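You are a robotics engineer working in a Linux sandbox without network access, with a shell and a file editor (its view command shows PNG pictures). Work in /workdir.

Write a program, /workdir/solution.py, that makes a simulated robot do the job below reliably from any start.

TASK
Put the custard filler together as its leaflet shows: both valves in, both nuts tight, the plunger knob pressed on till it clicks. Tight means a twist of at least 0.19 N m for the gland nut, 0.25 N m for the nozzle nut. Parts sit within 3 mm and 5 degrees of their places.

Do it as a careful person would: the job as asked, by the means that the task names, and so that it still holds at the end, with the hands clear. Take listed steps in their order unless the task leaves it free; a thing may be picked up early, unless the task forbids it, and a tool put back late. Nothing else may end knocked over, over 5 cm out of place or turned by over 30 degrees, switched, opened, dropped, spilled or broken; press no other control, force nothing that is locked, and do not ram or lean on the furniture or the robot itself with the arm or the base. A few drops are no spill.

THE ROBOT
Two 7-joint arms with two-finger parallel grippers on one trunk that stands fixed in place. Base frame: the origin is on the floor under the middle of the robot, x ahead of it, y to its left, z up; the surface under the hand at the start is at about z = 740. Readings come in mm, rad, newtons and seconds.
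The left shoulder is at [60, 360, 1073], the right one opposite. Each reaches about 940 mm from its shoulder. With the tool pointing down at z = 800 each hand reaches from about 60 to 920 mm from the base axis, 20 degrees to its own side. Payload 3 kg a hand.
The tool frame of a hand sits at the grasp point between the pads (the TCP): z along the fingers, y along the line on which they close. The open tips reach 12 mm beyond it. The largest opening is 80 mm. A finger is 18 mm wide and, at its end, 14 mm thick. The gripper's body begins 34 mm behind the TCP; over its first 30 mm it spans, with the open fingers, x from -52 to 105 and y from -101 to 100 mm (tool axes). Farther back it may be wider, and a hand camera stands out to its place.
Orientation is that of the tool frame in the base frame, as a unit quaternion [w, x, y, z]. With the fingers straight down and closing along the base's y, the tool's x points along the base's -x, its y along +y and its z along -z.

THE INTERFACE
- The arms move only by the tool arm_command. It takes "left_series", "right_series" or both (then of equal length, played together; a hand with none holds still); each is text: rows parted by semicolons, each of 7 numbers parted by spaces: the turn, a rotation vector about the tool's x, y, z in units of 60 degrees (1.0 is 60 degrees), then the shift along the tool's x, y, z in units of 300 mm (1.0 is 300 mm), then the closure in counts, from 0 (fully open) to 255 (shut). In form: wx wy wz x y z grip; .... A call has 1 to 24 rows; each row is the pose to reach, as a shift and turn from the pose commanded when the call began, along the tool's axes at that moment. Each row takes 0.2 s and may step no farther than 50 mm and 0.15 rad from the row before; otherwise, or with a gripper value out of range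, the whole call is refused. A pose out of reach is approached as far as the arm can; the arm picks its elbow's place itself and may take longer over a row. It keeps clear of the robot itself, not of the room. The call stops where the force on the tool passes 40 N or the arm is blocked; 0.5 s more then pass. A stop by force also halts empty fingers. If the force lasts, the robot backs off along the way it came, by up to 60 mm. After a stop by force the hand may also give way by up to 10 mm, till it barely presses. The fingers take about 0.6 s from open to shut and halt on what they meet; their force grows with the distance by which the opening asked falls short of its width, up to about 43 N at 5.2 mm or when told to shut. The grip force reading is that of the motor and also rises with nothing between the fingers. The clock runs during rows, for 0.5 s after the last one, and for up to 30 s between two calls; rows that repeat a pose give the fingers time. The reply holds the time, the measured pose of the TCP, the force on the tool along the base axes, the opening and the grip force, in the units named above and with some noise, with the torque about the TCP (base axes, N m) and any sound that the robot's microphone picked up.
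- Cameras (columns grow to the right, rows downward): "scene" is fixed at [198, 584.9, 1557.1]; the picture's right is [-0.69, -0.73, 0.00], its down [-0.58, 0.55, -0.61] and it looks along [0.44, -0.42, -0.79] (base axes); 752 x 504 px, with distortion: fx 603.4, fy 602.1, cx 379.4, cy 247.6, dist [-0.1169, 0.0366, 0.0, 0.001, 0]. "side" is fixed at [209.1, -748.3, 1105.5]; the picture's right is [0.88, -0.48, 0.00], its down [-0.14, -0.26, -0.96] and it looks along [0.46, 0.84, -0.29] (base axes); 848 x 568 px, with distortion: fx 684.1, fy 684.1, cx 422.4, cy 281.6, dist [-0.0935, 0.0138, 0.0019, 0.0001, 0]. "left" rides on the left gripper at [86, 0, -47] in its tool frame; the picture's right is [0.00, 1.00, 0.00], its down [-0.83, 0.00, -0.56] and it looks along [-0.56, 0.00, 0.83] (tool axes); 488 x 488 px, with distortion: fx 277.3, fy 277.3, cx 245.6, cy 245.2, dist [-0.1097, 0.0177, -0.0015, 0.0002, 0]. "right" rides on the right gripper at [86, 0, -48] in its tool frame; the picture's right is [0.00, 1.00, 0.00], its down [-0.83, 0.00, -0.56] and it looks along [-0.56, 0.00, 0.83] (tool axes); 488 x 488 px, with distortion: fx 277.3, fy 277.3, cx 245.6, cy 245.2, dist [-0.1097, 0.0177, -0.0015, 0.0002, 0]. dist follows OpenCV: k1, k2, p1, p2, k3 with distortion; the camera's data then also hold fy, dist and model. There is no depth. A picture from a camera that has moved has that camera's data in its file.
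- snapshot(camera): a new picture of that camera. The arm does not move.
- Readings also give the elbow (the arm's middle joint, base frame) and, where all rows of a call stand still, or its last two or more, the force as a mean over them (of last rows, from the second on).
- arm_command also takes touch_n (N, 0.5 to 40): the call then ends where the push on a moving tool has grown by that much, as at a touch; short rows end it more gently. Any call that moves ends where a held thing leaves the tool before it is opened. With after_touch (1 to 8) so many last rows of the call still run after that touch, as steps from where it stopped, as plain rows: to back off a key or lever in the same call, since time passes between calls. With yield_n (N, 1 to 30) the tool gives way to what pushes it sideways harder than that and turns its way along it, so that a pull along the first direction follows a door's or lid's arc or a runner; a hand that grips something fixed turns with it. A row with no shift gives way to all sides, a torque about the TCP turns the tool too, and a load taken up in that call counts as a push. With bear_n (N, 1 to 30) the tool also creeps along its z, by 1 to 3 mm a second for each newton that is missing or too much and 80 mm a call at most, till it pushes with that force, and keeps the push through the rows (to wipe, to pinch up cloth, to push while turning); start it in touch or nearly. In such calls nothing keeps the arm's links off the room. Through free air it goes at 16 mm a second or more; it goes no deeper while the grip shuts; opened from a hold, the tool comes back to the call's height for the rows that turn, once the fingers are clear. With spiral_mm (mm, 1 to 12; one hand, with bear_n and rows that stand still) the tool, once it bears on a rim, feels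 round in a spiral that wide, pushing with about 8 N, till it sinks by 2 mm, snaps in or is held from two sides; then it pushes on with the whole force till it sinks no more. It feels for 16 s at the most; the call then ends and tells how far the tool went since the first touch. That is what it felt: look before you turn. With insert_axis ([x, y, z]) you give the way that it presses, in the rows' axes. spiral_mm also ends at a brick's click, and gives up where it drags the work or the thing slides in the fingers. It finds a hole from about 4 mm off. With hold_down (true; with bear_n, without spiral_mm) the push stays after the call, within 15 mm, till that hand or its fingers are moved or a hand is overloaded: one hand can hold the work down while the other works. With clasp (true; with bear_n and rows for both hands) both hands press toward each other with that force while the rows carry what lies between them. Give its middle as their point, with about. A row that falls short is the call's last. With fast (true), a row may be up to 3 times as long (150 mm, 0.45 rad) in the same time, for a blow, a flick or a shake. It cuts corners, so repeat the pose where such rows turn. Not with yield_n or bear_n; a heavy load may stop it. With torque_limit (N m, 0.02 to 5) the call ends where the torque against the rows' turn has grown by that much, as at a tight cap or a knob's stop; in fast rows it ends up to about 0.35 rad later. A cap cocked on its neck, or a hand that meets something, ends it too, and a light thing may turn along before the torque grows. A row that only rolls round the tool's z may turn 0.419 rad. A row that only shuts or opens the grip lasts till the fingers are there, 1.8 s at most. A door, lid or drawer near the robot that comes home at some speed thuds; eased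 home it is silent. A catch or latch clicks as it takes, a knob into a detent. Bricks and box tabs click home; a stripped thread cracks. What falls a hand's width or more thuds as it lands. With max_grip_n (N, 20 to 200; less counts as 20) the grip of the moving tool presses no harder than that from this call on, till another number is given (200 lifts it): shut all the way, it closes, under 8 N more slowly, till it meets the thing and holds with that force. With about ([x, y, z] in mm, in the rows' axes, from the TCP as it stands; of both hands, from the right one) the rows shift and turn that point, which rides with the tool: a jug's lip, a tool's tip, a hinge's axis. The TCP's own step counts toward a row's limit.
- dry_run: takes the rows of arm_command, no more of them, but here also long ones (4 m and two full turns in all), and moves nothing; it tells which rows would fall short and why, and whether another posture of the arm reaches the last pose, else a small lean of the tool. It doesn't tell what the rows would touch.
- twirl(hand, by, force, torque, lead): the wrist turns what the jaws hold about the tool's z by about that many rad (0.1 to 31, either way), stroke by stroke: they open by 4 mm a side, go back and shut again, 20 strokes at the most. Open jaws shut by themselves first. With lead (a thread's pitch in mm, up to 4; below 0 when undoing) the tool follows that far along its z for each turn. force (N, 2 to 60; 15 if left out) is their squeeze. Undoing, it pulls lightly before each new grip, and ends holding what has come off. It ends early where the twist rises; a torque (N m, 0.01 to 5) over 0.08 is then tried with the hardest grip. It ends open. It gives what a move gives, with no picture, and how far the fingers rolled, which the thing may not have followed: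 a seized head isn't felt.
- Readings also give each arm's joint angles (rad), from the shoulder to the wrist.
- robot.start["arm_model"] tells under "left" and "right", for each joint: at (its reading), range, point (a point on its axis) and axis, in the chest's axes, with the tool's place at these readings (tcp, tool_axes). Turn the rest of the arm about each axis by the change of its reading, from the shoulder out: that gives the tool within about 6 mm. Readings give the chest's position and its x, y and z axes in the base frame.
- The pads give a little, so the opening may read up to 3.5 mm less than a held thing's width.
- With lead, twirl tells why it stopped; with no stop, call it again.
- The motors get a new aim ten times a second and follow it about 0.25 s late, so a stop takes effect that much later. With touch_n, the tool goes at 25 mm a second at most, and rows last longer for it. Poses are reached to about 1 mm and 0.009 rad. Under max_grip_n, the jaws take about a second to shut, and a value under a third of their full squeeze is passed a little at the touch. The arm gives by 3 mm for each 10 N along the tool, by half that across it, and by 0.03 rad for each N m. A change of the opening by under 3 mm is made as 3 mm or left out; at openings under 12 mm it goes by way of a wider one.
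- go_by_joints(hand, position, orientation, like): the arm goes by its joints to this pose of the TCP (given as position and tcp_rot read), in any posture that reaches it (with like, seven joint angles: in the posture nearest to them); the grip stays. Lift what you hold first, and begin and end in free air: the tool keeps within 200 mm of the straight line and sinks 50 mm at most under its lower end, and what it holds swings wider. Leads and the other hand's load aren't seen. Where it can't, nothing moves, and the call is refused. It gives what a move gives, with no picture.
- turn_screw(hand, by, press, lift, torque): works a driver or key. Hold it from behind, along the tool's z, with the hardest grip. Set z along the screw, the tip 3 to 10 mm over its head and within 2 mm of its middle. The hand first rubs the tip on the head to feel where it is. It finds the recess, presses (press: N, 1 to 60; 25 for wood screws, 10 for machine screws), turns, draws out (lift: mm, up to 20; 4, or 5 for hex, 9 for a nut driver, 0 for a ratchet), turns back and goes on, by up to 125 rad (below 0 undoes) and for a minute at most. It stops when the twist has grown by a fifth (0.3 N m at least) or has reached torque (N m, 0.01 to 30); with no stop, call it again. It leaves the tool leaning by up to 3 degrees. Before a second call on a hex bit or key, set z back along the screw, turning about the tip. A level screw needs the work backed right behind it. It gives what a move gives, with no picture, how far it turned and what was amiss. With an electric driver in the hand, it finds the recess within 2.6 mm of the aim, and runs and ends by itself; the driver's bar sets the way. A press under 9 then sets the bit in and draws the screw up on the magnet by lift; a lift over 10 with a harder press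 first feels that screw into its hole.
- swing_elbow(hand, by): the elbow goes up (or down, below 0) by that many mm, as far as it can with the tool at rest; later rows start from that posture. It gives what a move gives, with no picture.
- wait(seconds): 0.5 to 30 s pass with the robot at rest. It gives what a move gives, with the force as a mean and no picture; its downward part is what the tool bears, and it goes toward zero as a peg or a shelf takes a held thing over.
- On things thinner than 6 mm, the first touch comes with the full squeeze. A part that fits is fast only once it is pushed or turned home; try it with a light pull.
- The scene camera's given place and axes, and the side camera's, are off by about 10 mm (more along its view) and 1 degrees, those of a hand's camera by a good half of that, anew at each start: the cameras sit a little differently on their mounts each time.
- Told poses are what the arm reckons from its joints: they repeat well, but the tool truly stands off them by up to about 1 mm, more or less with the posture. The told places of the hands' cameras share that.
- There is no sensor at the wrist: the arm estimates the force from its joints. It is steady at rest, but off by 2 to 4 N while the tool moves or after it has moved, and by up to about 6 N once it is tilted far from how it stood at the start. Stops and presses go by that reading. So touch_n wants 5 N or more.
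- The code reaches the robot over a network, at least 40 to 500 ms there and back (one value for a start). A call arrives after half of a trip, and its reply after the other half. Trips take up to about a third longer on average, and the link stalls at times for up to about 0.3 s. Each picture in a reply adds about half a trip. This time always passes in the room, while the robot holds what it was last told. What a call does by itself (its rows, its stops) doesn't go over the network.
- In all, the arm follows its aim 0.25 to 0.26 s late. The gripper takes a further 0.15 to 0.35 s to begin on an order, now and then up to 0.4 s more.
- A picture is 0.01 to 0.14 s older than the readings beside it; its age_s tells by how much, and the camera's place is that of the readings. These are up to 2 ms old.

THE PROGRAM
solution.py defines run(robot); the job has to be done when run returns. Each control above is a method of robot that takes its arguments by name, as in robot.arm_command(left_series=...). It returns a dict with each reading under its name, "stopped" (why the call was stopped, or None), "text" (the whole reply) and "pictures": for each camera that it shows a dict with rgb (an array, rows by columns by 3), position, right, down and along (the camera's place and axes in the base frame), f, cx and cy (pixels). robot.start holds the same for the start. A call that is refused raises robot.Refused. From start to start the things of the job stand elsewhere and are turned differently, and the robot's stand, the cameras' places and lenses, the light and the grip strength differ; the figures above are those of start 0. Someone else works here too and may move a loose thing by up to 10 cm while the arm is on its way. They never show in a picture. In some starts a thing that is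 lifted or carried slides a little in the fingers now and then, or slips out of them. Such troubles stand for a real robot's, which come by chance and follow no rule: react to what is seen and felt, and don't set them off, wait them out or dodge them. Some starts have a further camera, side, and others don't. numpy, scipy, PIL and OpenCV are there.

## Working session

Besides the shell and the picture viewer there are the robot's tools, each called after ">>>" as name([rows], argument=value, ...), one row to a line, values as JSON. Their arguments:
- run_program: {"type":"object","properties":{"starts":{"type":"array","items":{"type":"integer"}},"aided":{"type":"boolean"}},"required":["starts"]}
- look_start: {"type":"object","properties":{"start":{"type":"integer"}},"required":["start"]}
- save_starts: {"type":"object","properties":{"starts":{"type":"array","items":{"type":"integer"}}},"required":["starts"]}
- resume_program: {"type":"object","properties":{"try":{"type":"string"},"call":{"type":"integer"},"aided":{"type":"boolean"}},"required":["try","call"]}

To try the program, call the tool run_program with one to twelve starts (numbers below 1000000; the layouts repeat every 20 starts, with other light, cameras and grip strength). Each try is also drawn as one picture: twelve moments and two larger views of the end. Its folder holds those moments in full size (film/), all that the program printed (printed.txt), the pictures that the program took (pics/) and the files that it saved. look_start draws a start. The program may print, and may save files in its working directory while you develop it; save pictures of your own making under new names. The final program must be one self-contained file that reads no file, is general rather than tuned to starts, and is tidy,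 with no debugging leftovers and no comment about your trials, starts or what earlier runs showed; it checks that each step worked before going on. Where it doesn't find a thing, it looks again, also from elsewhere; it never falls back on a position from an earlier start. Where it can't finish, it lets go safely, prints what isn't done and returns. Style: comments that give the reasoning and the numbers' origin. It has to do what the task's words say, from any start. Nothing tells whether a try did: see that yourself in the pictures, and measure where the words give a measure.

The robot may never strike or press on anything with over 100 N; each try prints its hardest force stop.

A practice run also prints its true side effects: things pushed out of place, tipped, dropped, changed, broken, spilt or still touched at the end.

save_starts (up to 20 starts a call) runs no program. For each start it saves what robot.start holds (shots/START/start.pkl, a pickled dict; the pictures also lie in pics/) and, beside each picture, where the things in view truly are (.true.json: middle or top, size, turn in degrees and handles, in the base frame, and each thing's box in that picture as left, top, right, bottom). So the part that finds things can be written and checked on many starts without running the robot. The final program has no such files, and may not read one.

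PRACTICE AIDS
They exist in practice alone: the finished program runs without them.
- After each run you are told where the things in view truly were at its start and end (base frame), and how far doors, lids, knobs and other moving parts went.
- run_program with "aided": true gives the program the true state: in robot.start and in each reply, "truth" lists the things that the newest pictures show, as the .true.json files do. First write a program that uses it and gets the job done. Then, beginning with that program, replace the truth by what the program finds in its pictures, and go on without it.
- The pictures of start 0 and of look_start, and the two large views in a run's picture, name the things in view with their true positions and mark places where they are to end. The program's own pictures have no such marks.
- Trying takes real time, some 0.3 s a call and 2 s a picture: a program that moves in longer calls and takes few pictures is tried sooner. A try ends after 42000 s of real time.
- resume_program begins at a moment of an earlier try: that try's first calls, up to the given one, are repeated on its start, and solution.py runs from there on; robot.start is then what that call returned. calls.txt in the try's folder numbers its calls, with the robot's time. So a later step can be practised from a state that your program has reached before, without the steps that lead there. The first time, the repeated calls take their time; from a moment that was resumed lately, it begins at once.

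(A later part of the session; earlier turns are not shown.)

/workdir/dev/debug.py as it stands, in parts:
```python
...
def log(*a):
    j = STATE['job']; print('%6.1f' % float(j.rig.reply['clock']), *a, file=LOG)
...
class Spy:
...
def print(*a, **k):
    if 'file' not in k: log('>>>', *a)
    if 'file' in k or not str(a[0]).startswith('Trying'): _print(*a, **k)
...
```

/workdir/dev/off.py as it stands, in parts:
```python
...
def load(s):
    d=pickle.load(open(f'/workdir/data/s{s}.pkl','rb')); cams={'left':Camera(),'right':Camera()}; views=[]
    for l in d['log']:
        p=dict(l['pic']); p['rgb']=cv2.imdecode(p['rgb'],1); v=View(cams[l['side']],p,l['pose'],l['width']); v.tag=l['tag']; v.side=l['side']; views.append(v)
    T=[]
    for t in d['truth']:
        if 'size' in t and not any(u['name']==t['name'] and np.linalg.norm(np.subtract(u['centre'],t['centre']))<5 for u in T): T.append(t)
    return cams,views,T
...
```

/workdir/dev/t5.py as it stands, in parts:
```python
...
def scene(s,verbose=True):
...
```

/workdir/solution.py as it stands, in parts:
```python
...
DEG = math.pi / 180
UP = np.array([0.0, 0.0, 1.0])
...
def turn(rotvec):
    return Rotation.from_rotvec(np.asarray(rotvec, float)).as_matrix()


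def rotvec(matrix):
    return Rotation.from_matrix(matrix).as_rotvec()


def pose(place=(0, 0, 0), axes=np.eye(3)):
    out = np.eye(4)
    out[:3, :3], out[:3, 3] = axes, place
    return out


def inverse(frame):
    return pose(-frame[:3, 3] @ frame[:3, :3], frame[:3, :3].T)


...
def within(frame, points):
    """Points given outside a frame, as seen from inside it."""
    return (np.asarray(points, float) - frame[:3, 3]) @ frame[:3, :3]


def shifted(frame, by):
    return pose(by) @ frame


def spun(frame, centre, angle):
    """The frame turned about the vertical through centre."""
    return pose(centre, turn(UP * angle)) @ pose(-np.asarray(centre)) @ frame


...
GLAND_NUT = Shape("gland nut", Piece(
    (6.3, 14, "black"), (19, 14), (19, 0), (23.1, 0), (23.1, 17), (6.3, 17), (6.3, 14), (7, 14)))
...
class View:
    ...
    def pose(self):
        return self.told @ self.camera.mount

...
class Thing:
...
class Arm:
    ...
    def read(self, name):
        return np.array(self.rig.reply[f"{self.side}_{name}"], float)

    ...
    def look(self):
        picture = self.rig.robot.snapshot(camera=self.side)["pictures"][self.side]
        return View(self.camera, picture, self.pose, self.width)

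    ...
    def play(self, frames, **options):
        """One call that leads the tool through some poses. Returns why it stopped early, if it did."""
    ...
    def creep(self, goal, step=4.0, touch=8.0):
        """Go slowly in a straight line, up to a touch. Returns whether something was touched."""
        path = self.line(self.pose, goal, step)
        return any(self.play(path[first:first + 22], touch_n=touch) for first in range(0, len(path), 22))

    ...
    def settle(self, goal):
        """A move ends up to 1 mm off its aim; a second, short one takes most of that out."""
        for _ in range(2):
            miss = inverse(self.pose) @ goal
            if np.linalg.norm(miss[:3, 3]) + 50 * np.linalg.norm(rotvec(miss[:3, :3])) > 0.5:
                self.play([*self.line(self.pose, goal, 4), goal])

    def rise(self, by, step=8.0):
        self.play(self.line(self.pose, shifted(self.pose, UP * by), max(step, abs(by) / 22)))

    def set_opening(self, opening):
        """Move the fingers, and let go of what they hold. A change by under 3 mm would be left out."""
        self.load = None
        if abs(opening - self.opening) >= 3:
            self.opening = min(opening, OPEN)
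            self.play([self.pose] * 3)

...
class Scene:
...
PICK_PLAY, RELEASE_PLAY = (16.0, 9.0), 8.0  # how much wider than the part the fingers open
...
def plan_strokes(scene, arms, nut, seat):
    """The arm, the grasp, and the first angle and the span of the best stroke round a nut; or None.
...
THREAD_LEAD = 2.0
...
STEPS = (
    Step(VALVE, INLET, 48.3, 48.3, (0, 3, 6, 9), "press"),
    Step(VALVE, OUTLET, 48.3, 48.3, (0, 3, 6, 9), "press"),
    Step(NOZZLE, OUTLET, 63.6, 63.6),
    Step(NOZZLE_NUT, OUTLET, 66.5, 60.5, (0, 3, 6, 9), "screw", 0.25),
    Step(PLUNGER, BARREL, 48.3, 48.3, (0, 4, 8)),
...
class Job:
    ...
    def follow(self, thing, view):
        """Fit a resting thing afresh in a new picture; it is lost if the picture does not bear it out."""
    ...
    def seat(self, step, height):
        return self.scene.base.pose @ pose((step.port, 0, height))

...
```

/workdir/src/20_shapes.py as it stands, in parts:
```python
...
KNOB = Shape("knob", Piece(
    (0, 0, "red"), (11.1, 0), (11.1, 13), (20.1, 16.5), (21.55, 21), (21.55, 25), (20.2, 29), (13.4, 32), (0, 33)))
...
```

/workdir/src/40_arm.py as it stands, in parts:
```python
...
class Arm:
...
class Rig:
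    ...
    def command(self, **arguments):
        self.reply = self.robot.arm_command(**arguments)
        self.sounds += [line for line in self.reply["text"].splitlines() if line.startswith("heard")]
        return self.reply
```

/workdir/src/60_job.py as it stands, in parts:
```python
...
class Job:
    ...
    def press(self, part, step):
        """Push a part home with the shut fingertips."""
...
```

```bash
cd /workdir && cat dev/e20.py dev/e21.py dev/e12.py; sed -n 1,30p dev/aid.py; python -c "
import pickle
R=pickle.load(open('runs/021_start204/views.pkl','rb'))
for t in R[49]['truth']: print(t)
"
```

```text
import pickle
np.set_printoptions(suppress=True,precision=2,linewidth=200)
def run(robot):
    rig=Rig(robot); log=[]; truth={}
    def note(r):
        for t in r.get('truth',[]):
            truth[(t['name'],tuple(t['centre']))]=t
    note(robot.start)
    def shot(A,tag,goal):
        st=A.go(goal); r=robot.snapshot(camera=A.side); note(r)
        0 and print(A.side,tag,goal[:3,3],'err',A.pose[:3,3]-goal[:3,3],round(np.linalg.norm(rotvec(A.pose[:3,:3].T@goal[:3,:3])),3),A.read('joint angles'),st)
        p=dict(r['pictures'][A.side]); p['rgb']=cv2.imencode('.png',p['rgb'])[1]
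        log.append(dict(tag=tag,side=A.side,pose=A.pose,q=A.read('joint angles'),width=float(A.read('width')),pic=p))
    L,R=rig.arms
    R.go(cam_at([450,-420,1130],30,-10))
    for A in (L,R):
        s=A.sign
        for x,y,h,p in ((560,500,-90,-25),(720,400,-150,-25),(600,280,-90,-25),(690,90,-130,-25),(480,100,-40,-20),(480,330,0,-10)):
            shot(A,'survey',cam_at([x,y*s,1100],h*s,p))
        b=[t for k,t in truth.items() if 'base' in k[0]][0]; c=np.array(b['centre'],float)
        d=c-A.shoulder; az=math.degrees(math.atan2(d[1],d[0]))
        for h,p,dist in ((40,0,240),(-30,5,240),(-160,-25,230)):
            shot(A,'base',cam_on(c,dist,az+h*s,p))
        A.go(cam_at([450,420*s,1130],-30*s,-10))
    pickle.dump(dict(log=log,truth=list(truth.values()),model=robot.start['arm_model']),open('survey.pkl','wb'))
np.set_printoptions(suppress=True,precision=2,linewidth=200)
def run(robot):
    rig=Rig(robot); L,R=rig.arms
    def dry(A,frames):
        back=inverse(A.pose); steps=[back@f for f in frames]
        rows=(np.r_[rotvec(s[:3,:3])/(60*DEG),s[:3,3]/300] for s in steps)
        text="; ".join(" ".join(f"{v:.5f}" for v in row)+" 0" for row in rows)
        try:
            r=robot.dry_run(**{A.side+'_series':text}); print({k:v for k,v in r.items() if k not in('pictures',)})
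        except robot.Refused as e: print('refused',e)
    dry(L,[pose((600,200,900),tool_axes(0,0))])
    dry(L,[pose((600,200,900),tool_axes(0,0)),pose((1000,200,900),tool_axes(0,0)),pose((600,200,900),tool_axes(0,0))])
    dry(L,[pose((600,200,900),tool_axes(h*DEG,0)) for h in (0,60,120,180,240)])
    dry(L,[pose((600,200,900),tool_axes(-h*DEG,0)) for h in (0,60,120,170,190,215)])
    dry(L,[pose((500,-150,1000),tool_axes(0,0))])
    dry(L,[pose((330,100,800),tool_axes(0,70*DEG))])
def run(robot):
    W=World(robot); L=W.L; Rr=W.Rt; T=robot.start['truth']
    g=lambda n:[t for t in T if n in t['name']]
    foot=lambda n:np.array(g(n)[0]['centre'][:2]+[g(n)[0]['foot_top_z'][0]])
    b=g('base')[0]; bar=port(b,0); inl=port(b,-1)
    def guard(A):
        old=A.rows
        def rows(*a,**k):
            r=old(*a,**k)
            if r['stopped'] and 'asked' not in r['stopped']: print('STOP',r['stopped']); say(A,'x'); raise KeyError
            return r
        A.rows=rows
    guard(L); guard(Rr)
    def pick(A,name,h,op,up=1030):
        T[:]=[t for t in robot.snapshot(camera=A.side)['truth'] if name in t['name']]+T; f=foot(name); A.jaw(op); A.move([A.p[0],A.p[1],up]); goto(A,[f[0],f[1],up],down()); goto(A,f+Z*(h+30),step=25); goto(A,f+Z*h,step=8); A.jaw(0); say(A,'grip '+name); A.move([f[0],f[1],up]); A.snap()
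    def sink(A,name,tgt,h,z0,fmax,dz=2,n=30):
        goto(A,[tgt[0],tgt[1],A.p[2]]); goto(A,tgt+Z*(z0+h+10),step=15); goto(A,tgt+Z*(z0+h),step=4); F0=A.F
        for i in range(n):
            r=rel(A,-Z*dz,int(dz*1.2)+1,hold=2); ex=[l for l in r['text'].split('\n') if not l.startswith(KNOWN+('stops so',))]
            print('  ',name,'foot %.1f'%(A.p[2]-740-h),A.F-F0,ex or '')
            if A.F[2]-F0[2]>fmax: break
        print(tr(W,name,A.side))
    def leave(A,op,name):
        rel(A,Z*2,2); A.jaw(op); rel(A,Z*15,3); A.move([A.p[0],A.p[1],1030]); print('left',tr(W,name,A.side))
    def do(A,name,h,op,tgt,z0,fmax,dz,up=1030):
        for k in range(3):
            try:
                pick(A,name,h,op,up); sink(A,name,tgt,h,z0,fmax,dz=dz); leave(A,op,name); return
            except KeyError: pass
    A=Rr
    do(A,'collar',15,40,bar,150,10,4)
    do(A,'knob',25,62,bar,149,28,1.5); A.move([420,-420,1050],down())
    A=L
    do(A,'custard hopper',122,76,inl,71,20,2,1090)
    do(A,'lid',27,40,inl,185,20,1.5)
    p,R=view(bar+Z*110,230,math.radians(-10),math.radians(35)); A.move(p,R); A.snap()
np.set_printoptions(suppress=True,precision=2,linewidth=200)
KNOWN=('clock','left_','right_','chest','left joints','right joints')
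def say(A,tag,r=None):
    r=r or A.W.last
    extra=[l for l in r['text'].split('\n') if not l.startswith(KNOWN+('stops so far','stopped'))]
    print(tag,'t=%.1f'%r['clock'],A.p,'F',A.F,'T',A.T,'w',A.width,'g',r[A.side+'_finger_force'],(r['stopped'] or '')[:110],' | '.join(extra))
def truth(W,name,cam='scene'):
    r=W.robot.snapshot(camera=cam); o=[t for t in r['truth'] if name in t['name']]
    for t in o: print('   TRUE',t['name'],t['centre'],t['yaw'],t['tilt'],{k:v for k,v in t.items() if k not in('name','centre','yaw','tilt','size','foot_top_z')})
    return o
def goto(A,p,R=None,**kw):
    r=A.move(p,R,**kw); return A.move(p,R,hold=1)
def port(b,k): return np.array(b['centre'][:2]+[740.])+Rz(math.radians(b['yaw']))@[82.*k,0,0]
Z=np.array([0,0,1.])

def hold(A,n=3,**kw): return A.rows([(np.zeros(3),np.zeros(3),A.grip)]*n,**kw)
def rel(A,d,n=1,hold=0,**kw):
    d=A.R.T@np.asarray(d,float); rows=[(np.zeros(3),d*(i+1)/n,A.grip) for i in range(n)]
    return A.rows(rows+[rows[-1]]*hold,**kw)
def tr(W,name,cam):
    o=[t for t in W.robot.snapshot(camera=cam)['truth'] if name in t['name']]
    return [(t['centre'],t['yaw'],t['tilt']) for t in o]
def nutpose(c,yaw,pitch=-22,xg=4):
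    R=down(math.radians(yaw),math.radians(pitch)); return np.asarray(c,float)-R@[xg,0,12],R
def verbose(A):
    old=A.rows
    def rows(*a,**k):
        r=old(*a,**k); say(A,'  .'); return r
    A.rows=rows
def turn(A,c,ang,dz=0,n=None,hold=0,**kw):
{'name': 'filler pump base', 'centre': [585.0, 42.0, 796.0], 'size': [244.0, 116.0, 113.0], 'yaw': -109.0, 'tilt': 0, 'foot_top_z': [740.0, 853.0]}
{'name': 'poppet valve', 'centre': [612.0, 119.0, 805.0], 'size': [25.0, 25.0, 34.0], 'yaw': 31.0, 'tilt': 0, 'foot_top_z': [788.0, 822.0]}
{'name': 'poppet valve', 'centre': [558.0, -36.0, 805.0], 'size': [25.0, 25.0, 34.0], 'yaw': -157.0, 'tilt': 0, 'foot_top_z': [788.0, 822.0]}
{'name': 'pump plunger', 'centre': [585.0, 42.0, 838.0], 'size': [26.0, 26.0, 100.0], 'yaw': -27.0, 'tilt': 0, 'foot_top_z': [788.0, 888.0]}
{'name': 'dose collar', 'centre': [622.0, -450.0, 757.0], 'size': [25.0, 25.0, 15.0], 'yaw': -5.0, 'tilt': 0, 'foot_top_z': [750.0, 765.0]}
{'name': 'filling nozzle', 'centre': [558.0, -35.0, 843.0], 'size': [35.0, 35.0, 78.0], 'yaw': -39.0, 'tilt': 0, 'foot_top_z': [804.0, 882.0]}
{'name': 'custard hopper', 'centre': [629.0, 371.0, 816.0], 'size': [58.0, 58.0, 132.0], 'yaw': -69.0, 'tilt': 0, 'foot_top_z': [750.0, 882.0]}
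{'name': 'hopper lid', 'centre': [504.0, 426.0, 764.0], 'size': [59.0, 59.0, 29.0], 'yaw': 76.0, 'tilt': 0, 'foot_top_z': [750.0, 779.0]}
{'name': 'gland nut', 'centre': [585.0, 42.0, 856.0], 'size': [48.0, 48.0, 17.0], 'yaw': -174.0, 'tilt': 0, 'foot_top_z': [847.0, 864.0]}
{'name': 'plunger knob', 'centre': [649.0, -353.0, 766.0], 'size': [44.0, 44.0, 33.0], 'yaw': -98.0, 'tilt': 0, 'foot_top_z': [750.0, 783.0]}
{'name': 'nozzle nut', 'centre': [558.0, -36.0, 809.0], 'size': [48.0, 48.0, 17.0], 'yaw': -71.0, 'tilt': 0, 'foot_top_z': [801.0, 818.0]}
{'name': 'hopper board', 'centre': [636.0, 346.0, 755.0], 'size': [280.0, 280.0, 30.0], 'yaw': -80.0, 'tilt': 0, 'foot_top_z': [740.0, 770.0]}
{'name': 'nozzle board', 'centre': [579.0, -313.0, 747.0], 'size': [280.0, 280.0, 15.0], 'yaw': -98.0, 'tilt': 0, 'foot_top_z': [740.0, 755.0]}
{'name': 'checked napkin', 'centre': [725.0, -594.0, 758.0], 'corners': [[566.0, -570.0, 753.0], [821.0, -652.0, 741.0], [821.0, -538.0, 762.0], [595.0, -485.0, 741.0]], 'top_z': 796.0, 'own_corners': [[762.0, -561.0, 741.0], [821.0, -652.0, 741.0], [737.0, -691.0, 741.0], [595.0, -485.0, 741.0]], 'lies_open': 0.28}
{'name': 'filler leaflet', 'centre': [973.0, 185.0, 873.0], 'size': [420.0, 193.0, 265.0], 'yaw': -106.0, 'tilt': 0, 'foot_top_z': [740.0, 1005.0]}
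```

```bash
cd /workdir && cat > dev/res.py <<'EOF'

# ---- resume harness
def restore(robot, folder, call, mounted=0):
    robot = Spy(robot)
    R = pickle.load(open(f'/workdir/runs/{folder}/views.pkl', 'rb')); d = pickle.load(open(f'/workdir/runs/{folder}/scene.pkl', 'rb'))
    if 'arm_model' not in robot.start:
        robot.start = dict(robot.start, arm_model=pickle.load(open('/workdir/data/s104.pkl', 'rb'))['model'])
    job = Job(robot); sc = job.scene = Scene.__new__(Scene)
    rec = [r for r in R if r['call'] >= call][0]
    things = [Thing(globals()[t[0]], t[1]) for t in rec['things']]
    sc.base, sc.furniture, sc.parts = things[0], things[1:6], things[6:]; sc.leaflet = sc.furniture[0]
    for k in ('top', 'covered', 'cloth', 'area'): setattr(sc, k, d[k])
    sc.mounted = [p for p in sc.parts if np.abs(within(sc.base.pose, p.pose[:3, 3])[1]) < 5 and np.abs(within(sc.base.pose, p.pose[:3, 3])[0]) < 90]
    for a, m in zip(job.arms, d['mounts']):
        a.camera.mount = m; a.opening = a.width; a.parked = abs(a.pose[1, 3]) > 530 and a.pose[2, 3] > 1060
    robot.n = call
    return job
def true(job, name, cam='scene'):
    r = job.rig.robot.snapshot(camera=cam)
    return [(t['centre'], t['yaw'], t['tilt']) for t in r['truth'] if t['name'] == name]
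EOF
cat > dev/x1.py <<'EOF'
np.set_printoptions(precision=2)
def run(robot):
    job = restore(robot, '021_start204', 480); self = job
    step = STEPS[5]; nut = [p for p in job.scene.parts if p.shape is GLAND_NUT][0]
    log('has model', 'arm_model' in robot.start, [p.shape.name for p in job.scene.mounted])
    arm, way, first, span = plan_strokes(self.scene, self.arms, nut, self.seat(step, step.home))
    log(arm.side, way.pose[:3, 3], way.lean / DEG, first / DEG, span / DEG)
    opening, travel = way.width + RELEASE_PLAY, step.rest - step.home
    turned = 0.0
    def tool(angle):
        height = step.home + max(0, travel - THREAD_LEAD * turned / (2 * math.pi))
        return self.seat(step, height) @ pose(axes=turn(UP * angle)) @ way.pose
    def arc(angle):
        return np.linspace(0, angle, max(2, math.ceil(abs(angle) / 0.12)) + 1)[1:]
    self.travel(arm, shifted(tool(first), UP * 60), descend=False)
    arm.set_opening(opening)
    self.follow(self.scene.base, arm.look())
    arm.creep(tool(first)); arm.settle(tool(first))
    def state(tag): log(tag, 'turned %.0f' % (turned / DEG), arm.pose[:3, 3], 'F', arm.read('contact_force'), 'T', arm.read('torque'), 'w', arm.width, true(job, 'gland nut', arm.side), true(job, 'filler pump base', arm.side))
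    for n in range(10):
        state('open')
        arm.opening = 0
        arm.play([arm.pose] * 2)
        state('shut')
        before = arm.pose
        centre = (before @ inverse(way.pose))[:3, 3]
        rows = [shifted(spun(before, centre, -k), -UP * (0.7 + THREAD_LEAD * k / (2 * math.pi))) for k in arc(span)]
        t0 = turned
        for part in ([rows] if n < 7 else [rows[k:k + 4] for k in range(0, len(rows), 4)]):
            stop = arm.play([*part, part[-1], part[-1]])
            angle = -rotvec(arm.pose[:3, :3] @ before[:3, :3].T)[2]
            turned = t0 + angle
            state('   ')
        arm.set_opening(opening)
        arm.play([tool(first - angle + k) for k in arc(angle)] + [tool(first)])
    arm.rise(70)
EOF
cat > mk.sh <<'EOF'
#!/bin/sh
cd /workdir; cat src/*.py dev/debug.py $@ > solution.py
EOF
./mk.sh dev/res.py dev/x1.py
```

```text
(no output)
```

>>> resume_program(try="021_start204", call=480, aided=true)

```text
start 204: the program ran to its end; ended at 1079 s after 145 calls; force stops 0; side effects: none; picture: runs/022_start204/film.png
truly, at the start (base frame, mm): filler pump base middle [604.0, 16.0, 796.0], turned -94.0 degrees; poppet valve middle [493.0, 51.0, 757.0], turned 37.0 degrees; poppet valve middle [537.0, -254.0, 767.0], turned -155.0 degrees; pump plunger middle [434.0, 295.0, 790.0], turned -9.0 degrees; dose collar middle [622.0, -450.0, 757.0], turned -5.0 degrees; filling nozzle middle [618.0, -256.0, 789.0], turned -48.0 degrees; custard hopper middle [629.0, 371.0, 816.0], turned -69.0 degrees; hopper lid middle [504.0, 426.0, 764.0], turned 76.0 degrees; gland nut middle [601.0, 459.0, 758.0], turned -90.0 degrees; plunger knob middle [649.0, -353.0, 766.0], turned -98.0 degrees; nozzle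 nut middle [565.0, -324.0, 758.0], turned 20.0 degrees; nozzle board middle [579.0, -313.0, 747.0], turned -98.0 degrees; hopper board middle [636.0, 346.0, 755.0], turned -80.0 degrees
truly, at the end (base frame, mm): filler pump base middle [579.0, 31.0, 796.0], turned -110.0 degrees; poppet valve middle [608.0, 108.0, 805.0], turned 30.0 degrees; poppet valve middle [550.0, -46.0, 805.0], turned -158.0 degrees; pump plunger middle [579.0, 31.0, 838.0], turned -82.0 degrees; dose collar middle [622.0, -450.0, 757.0], turned -5.0 degrees; filling nozzle middle [551.0, -46.0, 843.0], turned -41.0 degrees; custard hopper middle [629.0, 371.0, 816.0], turned -69.0 degrees; hopper lid middle [504.0, 426.0, 764.0], turned 76.0 degrees; gland nut middle [579.0, 31.0, 850.0], turned -175.0 degrees; plunger knob middle [649.0, -353.0, 766.0], turned -98.0 degrees; nozzle nut middle [550.0, -46.0, 809.0], turned -72.0 degrees; hopper board middle [636.0, 346.0, 755.0], turned -80.0 degrees; nozzle board middle [579.0, -313.0, 747.0], turned -98.0 degrees; checked napkin middle [725.0, -594.0, 758.0], its own corners [[762.0, -561.0, 741.0], [821.0, -652.0, 741.0], [737.0, -691.0, 741.0], [595.0, -485.0, 741.0]], 28% lying open; filler leaflet middle [973.0, 185.0, 873.0], turned -106.0 degrees
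```

```bash
cd /workdir && cut -c1-230 runs/022_start204/log.txt
```

```text
 881.7 has model True ['nozzle nut', 'valve', 'valve', 'gland nut', 'plunger', 'nozzle']
 881.7 left [ 0.    0.   15.36] 0.0 136.0 136.0
 886.0   follow #1 base moved [0.27 0.06 0.  ] share 0.65 match 0.56 err [-0.49 -0.71  0.23] tilt 0.0/0
 892.5 open turned 0 [584.5  41.2 862.7] F [-0.6 -1.5  0.2] T [0.12 0.09 0.14] w 55.9 [([585.0, 42.0, 856.0], -174.0, 0)] [([585.0, 42.0, 796.0], -109.0, 0)]
 895.0 shut turned 0 [584.5  41.2 862.7] F [-0.4 -1.4  0.1] T [0.12 0.1  0.14] w 47.2 [([585.0, 42.0, 856.0], -174.0, 0)] [([585.0, 42.0, 796.0], -109.0, 0)]
 900.9     turned 136 [584.8  41.6 862.2] F [-1.7  0.3  4.8] T [-0.15 -0.07  0.06] w 47.2 [([585.0, 42.0, 855.0], 49.0, 0)] [([585.0, 42.0, 796.0], -109.0, 0)]
 908.3 open turned 136 [584.3  41.  861.9] F [-2.1 -0.6  0.3] T [-0.09 -0.22 -0.04] w 54.2 [([585.0, 42.0, 855.0], 49.0, 0)] [([585.0, 42.0, 796.0], -109.0, 0)]
 910.8 shut turned 136 [584.2  41.1 861.8] F [-2.3 -0.4  0.3] T [-0.09 -0.21 -0.02] w 47.2 [([585.0, 42.0, 855.0], 49.0, 0)] [([585.0, 42.0, 796.0], -109.0, 0)]
 916.7     turned 272 [584.7  41.7 861.1] F [-1.2  1.   1.9] T [0.01 0.05 0.03] w 47.2 [([585.0, 42.0, 854.0], -87.0, 0)] [([585.0, 42.0, 796.0], -109.0, 0)]
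 924.5 open turned 272 [584.   40.3 860.3] F [-1.3 -2.6 -0.1] T [ 0.05  0.08 -0.01] w 54.2 [([585.0, 42.0, 854.0], -87.0, 0)] [([585.0, 42.0, 796.0], -109.0, 0)]
 926.9 shut turned 272 [583.8  40.7 860.3] F [-1.8 -2.4  1. ] T [ 0.05 -0.12  0.05] w 47.2 [([585.0, 42.0, 854.0], -87.0, 0)] [([585.0, 42.0, 796.0], -109.0, 0)]
 932.8     turned 408 [584.9  42.1 859.5] F [1.2 1.1 3.6] T [-0.01 -0.28 -0.05] w 47.2 [([585.0, 42.0, 853.0], 137.0, 0)] [([585.0, 42.0, 796.0], -109.0, 0)]
 940.7 open turned 408 [583.4  39.3 860. ] F [ 0.8 -0.8 -0.9] T [-0.05  0.01 -0.01] w 54.4 [([585.0, 42.0, 853.0], 137.0, 0)] [([585.0, 42.0, 796.0], -109.0, 0)]
 943.1 shut turned 408 [583.   40.4 859.6] F [-4.6  2.1  1.8] T [ 0.03 -0.12  0.07] w 47.2 [([585.0, 42.0, 853.0], 137.0, 0)] [([585.0, 42.0, 796.0], -109.0, 0)]
 949.0     turned 544 [585.3  42.8 859. ] F [1.1 4.2 0.9] T [ 0.09 -0.35  0.02] w 47.2 [([585.0, 42.0, 853.0], 1.0, 0)] [([585.0, 42.0, 796.0], -109.0, 0)]
 956.9 open turned 544 [582.5  37.8 858.8] F [ 0.5 -2.6  0.5] T [-0.05  0.15  0.13] w 54.2 [([585.0, 42.0, 853.0], 35.0, 0)] [([585.0, 42.0, 796.0], -109.0, 0)]
 959.4 shut turned 544 [581.8  39.7 858.4] F [-3.   4.3  1.7] T [0.14 0.05 0.21] w 47.0 [([585.0, 42.0, 853.0], 35.0, 0)] [([585.0, 42.0, 796.0], -109.0, 0)]
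 965.2     turned 680 [585.5  43.4 857.7] F [ 4.5 10.2  3.4] T [-0.01  0.28  0.07] w 46.8 [([585.0, 42.0, 852.0], -99.0, 0)] [([585.0, 42.0, 796.0], -109.0, 0)]
 973.5 open turned 680 [580.7  35.8 858. ] F [-1.8 -0.4 -0.1] T [ 0.13 -0.04  0.08] w 54.0 [([585.0, 42.0, 853.0], 10.0, 0)] [([585.0, 42.0, 796.0], -109.0, 0)]
 976.0 shut turned 680 [579.9  38.5 857.4] F [-7.4  3.2  0.6] T [ 0.12 -0.25  0.1 ] w 46.8 [([585.0, 42.0, 853.0], 10.0, 0)] [([585.0, 42.0, 796.0], -109.0, 0)]
 981.9     turned 815 [586.4  41.8 856.6] F [10.7  6.4  0.4] T [ 0.12 -0.13  0.11] w 46.6 [([585.0, 38.0, 852.0], -123.0, 0)] [([585.0, 38.0, 797.0], -109.0, 0)]
 989.7 open turned 815 [579.2  35.5 857.9] F [-2.4 -1.3  0.9] T [-0.14 -0.16  0.12] w 54.6 [([585.0, 38.0, 852.0], -33.0, 0)] [([585.0, 38.0, 796.0], -109.0, 0)]
 992.0 shut turned 815 [579.3  34.7 858.1] F [-1.5 -4.1  0.1] T [-0.08 -0.08  0.07] w 47.2 [([585.0, 38.0, 852.0], -33.0, 0)] [([585.0, 38.0, 796.0], -109.0, 0)]
 997.9     turned 951 [584.2  40.7 857.2] F [6.1 7.2 3.4] T [-0.05 -0.18  0.09] w 47.2 [([582.0, 35.0, 852.0], -169.0, 0)] [([582.0, 35.0, 796.0], -109.0, 0)]
1005.5 open turned 951 [579.9  36.3 856.9] F [-1.6  0.3  0. ] T [-0.15 -0.01  0.01] w 54.2 [([582.0, 35.0, 852.0], -169.0, 0)] [([582.0, 35.0, 796.0], -109.0, 0)]
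1008.0 shut turned 951 [580.8  34.1 857.1] F [ 1.7 -5.   1.6] T [ 0.14  0.1  -0.18] w 46.6 [([582.0, 35.0, 852.0], -167.0, 0)] [([582.0, 35.0, 797.0], -109.0, 0)]
1010.7     turned 978 [580.5  34.9 856.8] F [ 0.5 -2.6  5.6] T [0.14 0.07 0.08] w 46.6 [([582.0, 35.0, 852.0], 166.0, 0)] [([582.0, 35.0, 796.0], -109.0, 0)]
1013.4     turned 1006 [580.8  35.4 856.8] F [ 1.5 -1.   4.1] T [0.12 0.08 0.25] w 46.6 [([582.0, 35.0, 851.0], 138.0, 0)] [([582.0, 35.0, 796.0], -109.0, 0)]
1016.0     turned 1032 [581.6  36.2 856.5] F [-0.9  5.4  5.3] T [ 0.25 -0.22  0.06] w 46.6 [([582.0, 35.0, 851.0], 111.0, 0)] [([582.0, 35.0, 796.0], -109.0, 0)]
1018.7     turned 1060 [582.1  36.4 856.6] F [-0.1 12.1  7. ] T [-0.12 -0.53 -0.1 ] w 46.6 [([582.0, 35.0, 851.0], 84.0, 0)] [([582.0, 35.0, 796.0], -109.0, 0)]
1021.4     turned 1087 [582.8  36.2 856.3] F [ 9.3 11.7  6.9] T [ 0.14 -0.08  0.02] w 46.6 [([582.0, 35.0, 851.0], 57.0, 0)] [([582.0, 35.0, 796.0], -109.0, 0)]
1029.0 open turned 1087 [579.5  33.8 854.5] F [-0.8 -1.   4.9] T [ 0.04 -0.01  0.06] w 54.6 [([582.0, 35.0, 851.0], 57.0, 0)] [([582.0, 35.0, 796.0], -109.0, 0)]
1031.3 shut turned 1087 [579.6  33.7 854.5] F [ 1.8 -2.2  6.3] T [-0.02  0.    0.08] w 48.1 [([582.0, 35.0, 851.0], 57.0, 0)] [([582.0, 35.0, 796.0], -109.0, 0)]
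1034.0     turned 1113 [579.5  34.6 854.2] F [-2.6  2.5  9.6] T [-0.09  0.    0.18] w 48.1 [([582.0, 35.0, 851.0], 31.0, 0)] [([582.0, 35.0, 796.0], -109.0, 0)]
1036.7     turned 1141 [579.8  36.1 854.3] F [-3.5  5.2 10.2] T [-0.06 -0.45  0.15] w 48.1 [([582.0, 35.0, 851.0], 3.0, 0)] [([582.0, 35.0, 796.0], -109.0, 0)]
1039.4     turned 1168 [580.9  37.1 854.5] F [-3.9 14.  10.9] T [ 0.13 -0.36 -0.11] w 47.5 [([582.0, 35.0, 851.0], -24.0, 0)] [([582.0, 35.0, 796.0], -109.0, 0)]
1042.1     turned 1195 [582.2  36.1 854.5] F [ 0.8 19.9 15. ] T [-0.26 -0.14 -0.03] w 47.0 [([582.0, 35.0, 850.0], -49.0, 0)] [([582.0, 35.0, 796.0], -109.0, 0)]
1044.7     turned 1223 [582.1  34.  854.4] F [ 7.4 19.6 18.2] T [-0.33  0.28  0.23] w 47.0 [([582.0, 33.0, 850.0], -76.0, 0)] [([582.0, 33.0, 796.0], -110.0, 0)]
1053.0 open turned 1223 [578.3  29.7 854.2] F [ 1.2 -4.6  7.7] T [ 0.08 -0.14  0.03] w 54.0 [([582.0, 33.0, 850.0], -40.0, 0)] [([582.0, 33.0, 796.0], -110.0, 0)]
1055.3 shut turned 1223 [578.1  31.2 854.3] F [-0.2 -0.7  9.3] T [ 0.29 -0.02 -0.04] w 47.5 [([582.0, 33.0, 850.0], -40.0, 0)] [([582.0, 33.0, 796.0], -110.0, 0)]
1058.0     turned 1249 [577.6  32.8 854.3] F [-6.3  3.7 12.2] T [ 0.17 -0.39  0.25] w 47.5 [([582.0, 33.0, 850.0], -67.0, 0)] [([582.0, 33.0, 796.0], -110.0, 0)]
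1060.7     turned 1277 [578.3  34.8 854.2] F [-8.4 12.5 17.7] T [0.03 0.03 0.  ] w 47.2 [([582.0, 33.0, 850.0], -95.0, 0)] [([582.0, 33.0, 796.0], -110.0, 0)]
1063.3     turned 1304 [580.3  35.  854.3] F [-2.3 17.9 17.1] T [-0.3  -0.12  0.08] w 47.2 [([582.0, 33.0, 850.0], -126.0, 0)] [([582.0, 33.0, 796.0], -110.0, 0)]
1066.0     turned 1331 [581.6  34.9 854. ] F [ 2.1 25.8 22.4] T [-0.74  0.24  0.15] w 47.0 [([582.0, 33.0, 850.0], -153.0, 0)] [([582.0, 33.0, 796.0], -110.0, 0)]
1068.7     turned 1359 [580.1  25.4 854.3] F [10.6 11.6 17. ] T [-0.26  0.23  0.6 ] w 47.2 [([580.0, 26.0, 850.0], -176.0, 0)] [([580.0, 26.0, 796.0], -111.0, 0)]
```

```bash
cd /workdir && sed -n '8,62p;136,175p' runs/021_start204/log.txt | grep -v "follow #\|load #" | cut -c1-170
```

```text
 174.2   let go: foot [-81.5   1.   50.8] push 11.4 F [-1.8  0.6 11.3]
 179.5 PRESS valve call 112
 186.1    call 118 left row 22: touch  [610.5  96.3 834.8] F [-1.1 -0.6  3.8] w 0.0
 191.5    call 119 left row 14: touch  [610.4  96.4 834.7] F [-2.3 -0.5  2.7] w 0.0
 195.2    call 120 left row 15: touch  [610.6  96.2 834.7] F [-3.8 -0.9  3. ] w 0.0
 199.0    call 121 left row 15: touch  [610.6  96.3 834.7] F [-3.9 -2.6  4.1] w 0.0
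 202.8    call 122 left row 15: touch  [611.2  96.1 834.8] F [-0.5  1.3  4.6] w 0.0
 206.6    pressed 2.6999999999999997 0.8022166872069647
 208.9 PICK valve call 123 right lean 0 cost 3.9 at [ 536.3 -254.   766.8] tilt 1 tool [13.4  0.  -0.6] grip [ 0.   0.  37.6]
 244.0   gripped width 10.9 force 29.0
 244.0 INSERT  call 139
 262.3   let go: foot [81.6  0.5 48.1] push 10.3 F [-2.6 -1.3  9.8]
 266.9 PRESS valve call 153
 273.6    call 159 right row 22: touch  [598.8 -65.8 834.3] F [-0.5 -1.7  3. ] w 0.0
 278.9    call 160 right row 15: touch  [598.8 -65.9 834.3] F [-0.1 -1.3  3.2] w 0.0
 282.6    call 161 right row 15: touch  [598.7 -65.9 834.3] F [-0.1 -0.2  3.2] w 0.0
 286.2    call 162 right row 14: touch  [599.3 -65.2 834.7] F [-1.8 -1.2  5.2] w 0.0
 289.9    call 163 right row 13: touch  [599.3 -65.1 834.4] F [-1.4 -1.3  1.8] w 0.0
 293.2    pressed 0.7 0.36921961833013484
 295.6 PICK nozzle call 164 right lean 0 cost 1.1 at [ 618.1 -256.   789. ] tilt 1 tool [7.2 0.  0.7] grip [ 0.   0.  70.7]
 313.4   gripped width 6.1 force 37.9
 313.4 INSERT  call 177
 329.8   let go: foot [81.8  0.3 64.2] push 8.3 F [-3.4 -2.4  8.1]
 334.6 PICK nozzle nut call 191 right lean -40 cost 5.5 at [ 564.7 -323.8  758.2] tilt 0 tool [ 26.3 -40.4   0.3] grip [ 1.3  0.  21.7]
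 356.4   gripped width 47.0 force 29.2
 356.4 INSERT  call 203
 379.9    call 216 right row 19: touch  [599.  -67.1 828.6] F [ 0.2 -1.6  0.4] w 47.0
 384.8    call 217 right row 4: touch  [599.  -67.1 828.6] F [ 0.1 -1.4  0.4] w 47.0
 386.4    call 218 right row 4: touch  [599.  -67.1 828.6] F [ 0.2 -1.6  0.3] w 47.0
 387.9    call 219 right row 4: touch  [599.  -67.1 828.6] F [ 0.3 -1.6  0.1] w 47.0
 389.6    call 220 right row 4: touch  [598.9 -67.1 828.6] F [ 2.9 -1.8 -0.1] w 47.0
 391.2   let go: foot [81.6 -0.1 67.4] push 2.4 F [ 2.9 -1.8 -0.1]
1068.2 PICK collar call 544 right lean 0 cost 4.1 at [ 621.5 -450.3  757.2] tilt 1 tool [-68.6   1.2   0. ] grip [ 0.   0.  18.5]
1101.8   gripped width 24.1 force 29.9
1101.8 INSERT  call 560
1109.3 >>> Trying again: the collar is not held as planned.
1109.3 INSERT  call 565
1126.9   let go: foot [ -1.1  -0.  119.7] push 9.1 F [-2.5 -3.3 10.1]
1131.7 PICK knob call 580 right lean 0 cost 1.6 at [ 648.5 -352.7  766.2] tilt 0 tool [3.8 0.1 0.3] grip [ 0.  0. 26.]
1153.1   gripped width 42.4 force 29.4
1153.1 INSERT  call 592
1170.1   let go: foot [ -0.8   0.7 135.4] push 8.0 F [-0.4 -2.6  9.6]
1174.9 PRESS knob call 606
1188.9    call 615 right row 1: the force on the tool passed its limit at 48 N (the readings are from after the stop) ['heard: snap'] [592.   48.4 919.6] F [-2.2 -0.9  7.
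1190.2    call 616 right row 16: touch  [594.4  46.9 919.6] F [-1.4 -2.6  5. ] w 0.6
1194.2    call 617 right row 16: touch  [595.3  47.8 919.5] F [-1.1 -0.8  5.7] w 0.6
1198.3    call 618 right row 16: touch  [595.3  48.3 919.6] F [-0.3 -1.8  6.4] w 0.6
1202.4    call 619 right row 16: touch  [596.6  49.1 919.7] F [-1.9 -2.   6.7] w 0.6
1206.5    pressed 3.3000000000000003 1.3391140468141884
1208.8 PICK hopper call 620 left lean 0 cost 1.2 at [629.2 371.  815.9] tilt 0 tool [-1.6  0.1 -0.1] grip [  0.    0.  125.7]
1237.3   gripped width 58.0 force 30.3
1237.3 INSERT  call 636
```

```bash
cd /workdir && cat > dev/x2.py <<'EOF'
np.set_printoptions(precision=2)
def run(robot):
    job = restore(robot, '021_start204', 606); self = job
    step = STEPS[7]; part = [p for p in job.scene.parts if p.shape is KNOB][0]
    def bear(arm, depth, force, step=1):
        log('start', arm.pose[:3, 3], arm.read('contact_force'), true(job, 'plunger knob', arm.side))
        for k in range(24):
            r = job.rig.command(right_series='0 0 0 0 0 %.5f 255; 0 0 0 0 0 %.5f 255; 0 0 0 0 0 %.5f 255' % ((1 / 300,) * 3))
            log(k + 1, arm.pose[:3, 3], arm.read('contact_force'), job.rig.sounds, r['stopped'])
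            if r['stopped'] or arm.push > 36: break
        log(true(job, 'plunger knob', arm.side))
        return 0
    Arm.bear = bear
    job.press(part, step)
    log(true(job, 'plunger knob', 'right'))
EOF
./mk.sh dev/res.py dev/x2.py
```

```text
(no output)
```

>>> resume_program(try="021_start204", call=606, aided=true)

```text
start 204: the program ran to its end; ended at 1219 s after 35 calls; force stops 0; side effects: none; picture: runs/023_start204/film.png
truly, at the start (base frame, mm): filler pump base middle [604.0, 16.0, 796.0], turned -94.0 degrees; poppet valve middle [493.0, 51.0, 757.0], turned 37.0 degrees; poppet valve middle [537.0, -254.0, 767.0], turned -155.0 degrees; pump plunger middle [434.0, 295.0, 790.0], turned -9.0 degrees; dose collar middle [622.0, -450.0, 757.0], turned -5.0 degrees; filling nozzle middle [618.0, -256.0, 789.0], turned -48.0 degrees; custard hopper middle [629.0, 371.0, 816.0], turned -69.0 degrees; hopper lid middle [504.0, 426.0, 764.0], turned 76.0 degrees; gland nut middle [601.0, 459.0, 758.0], turned -90.0 degrees; plunger knob middle [649.0, -353.0, 766.0], turned -98.0 degrees; nozzle nut middle [565.0, -324.0, 758.0], turned 20.0 degrees; nozzle board middle [579.0, -313.0, 747.0], turned -98.0 degrees; hopper board middle [636.0, 346.0, 755.0], turned -80.0 degrees
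truly, at the end (base frame, mm): filler pump base middle [590.0, 47.0, 796.0], turned -111.0 degrees; poppet valve middle [620.0, 123.0, 805.0], turned 29.0 degrees; pump plunger middle [591.0, 47.0, 839.0], turned -32.0 degrees; dose collar middle [590.0, 46.0, 867.0], turned 98.0 degrees; filling nozzle middle [561.0, -29.0, 843.0], turned -41.0 degrees; custard hopper middle [629.0, 371.0, 816.0], turned -69.0 degrees; hopper lid middle [504.0, 426.0, 764.0], turned 76.0 degrees; gland nut middle [590.0, 47.0, 851.0], turned 92.0 degrees; plunger knob middle [591.0, 47.0, 891.0], turned -70.0 degrees; nozzle nut middle [561.0, -30.0, 809.0], turned -73.0 degrees; hopper board middle [636.0, 346.0, 755.0], turned -80.0 degrees; nozzle board middle [579.0, -313.0, 747.0], turned -98.0 degrees; filler leaflet middle [973.0, 185.0, 873.0], turned -106.0 degrees
```

```bash
cd /workdir && cut -c1-200 runs/023_start204/log.txt
```

```text
1174.9 PRESS knob call 606
1177.8   follow #1 base moved [ 0.22 -0.12  0.  ] share 0.59 match 0.52 err [ 0.11 -0.22  0.23] tilt 0.0/0
1183.6 start [589.8  46.9 927.3] [-0.2  0.1  2.4] [([591.0, 47.0, 892.0], -70.0, 0)]
1185.3 1 [590.1  46.8 926. ] [-0.2  0.   2.4] [] None
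1186.7 2 [590.   46.8 924.7] [-2.3 -0.4  1.9] [] None
1188.0 3 [590.2  46.9 923.6] [-0.1 -0.8  1.5] [] None
1189.3 4 [590.1  46.9 922.6] [-0.8 -0.9  1.4] [] None
1190.7 5 [590.1  46.9 921.8] [-0.8 -0.2  2.1] [] None
1192.0 6 [589.9  47.  920.8] [-0.6 -0.2  1.8] [] None
1193.4 7 [589.9  47.1 920.5] [ 0.3 -0.7  3.3] [] None
1194.7 8 [590.1  47.2 920.4] [ 0.2 -1.   5.6] [] None
1196.1 9 [590.7  47.2 920.2] [-0.3 -1.8  7.2] [] None
1197.4 10 [590.7  47.2 920.2] [-0.3 -1.8  7.2] [] None
1198.8 11 [590.9  47.3 920.1] [-1.3 -2.4  9.2] [] None
1200.1 12 [591.   47.5 920.1] [-3.  -2.7 11.3] [] None
1201.4 13 [590.7  47.4 920. ] [-0.6 -1.1 11.9] [] None
1202.8 14 [590.9  47.4 919.8] [-1.3 -1.8 14.5] [] None
1204.1 15 [590.9  47.3 919.7] [-1.2 -1.8 16.3] [] None
1205.5 16 [591.   47.3 919.7] [-1.6 -2.1 18.2] [] None
1206.8 17 [591.3  47.2 919.7] [-2.4 -2.9 20.1] [] None
1208.1 18 [591.5  47.4 919.6] [-4.  -4.5 22.3] [] None
1209.5 19 [591.5  47.2 919.6] [-3.7 -3.7 23.9] [] None
1210.8 20 [591.6  47.2 919.6] [-4.3 -3.8 25.7] [] None
1212.2 21 [591.7  47.2 919.6] [-4.8 -4.3 27.5] [] None
1212.2    call 636 right  ['heard: snap'] [591.7  47.2 919.4] F [-7.3 -4.  31.2] w 0.0
1213.5 22 [591.7  47.2 919.4] [-7.3 -4.  31.2] ['heard: snap'] None
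1214.8 23 [591.3  47.7 919.4] [-5.7 -4.5 29.8] ['heard: snap'] None
1216.2 24 [591.4  47.6 919.4] [-6.2 -5.  31.7] ['heard: snap'] None
1216.2 [([592.0, 47.0, 891.0], -70.0, 1)]
1216.2    pressed 0 1.0381878676932956
1218.9 [([591.0, 47.0, 891.0], -70.0, 0)]
```

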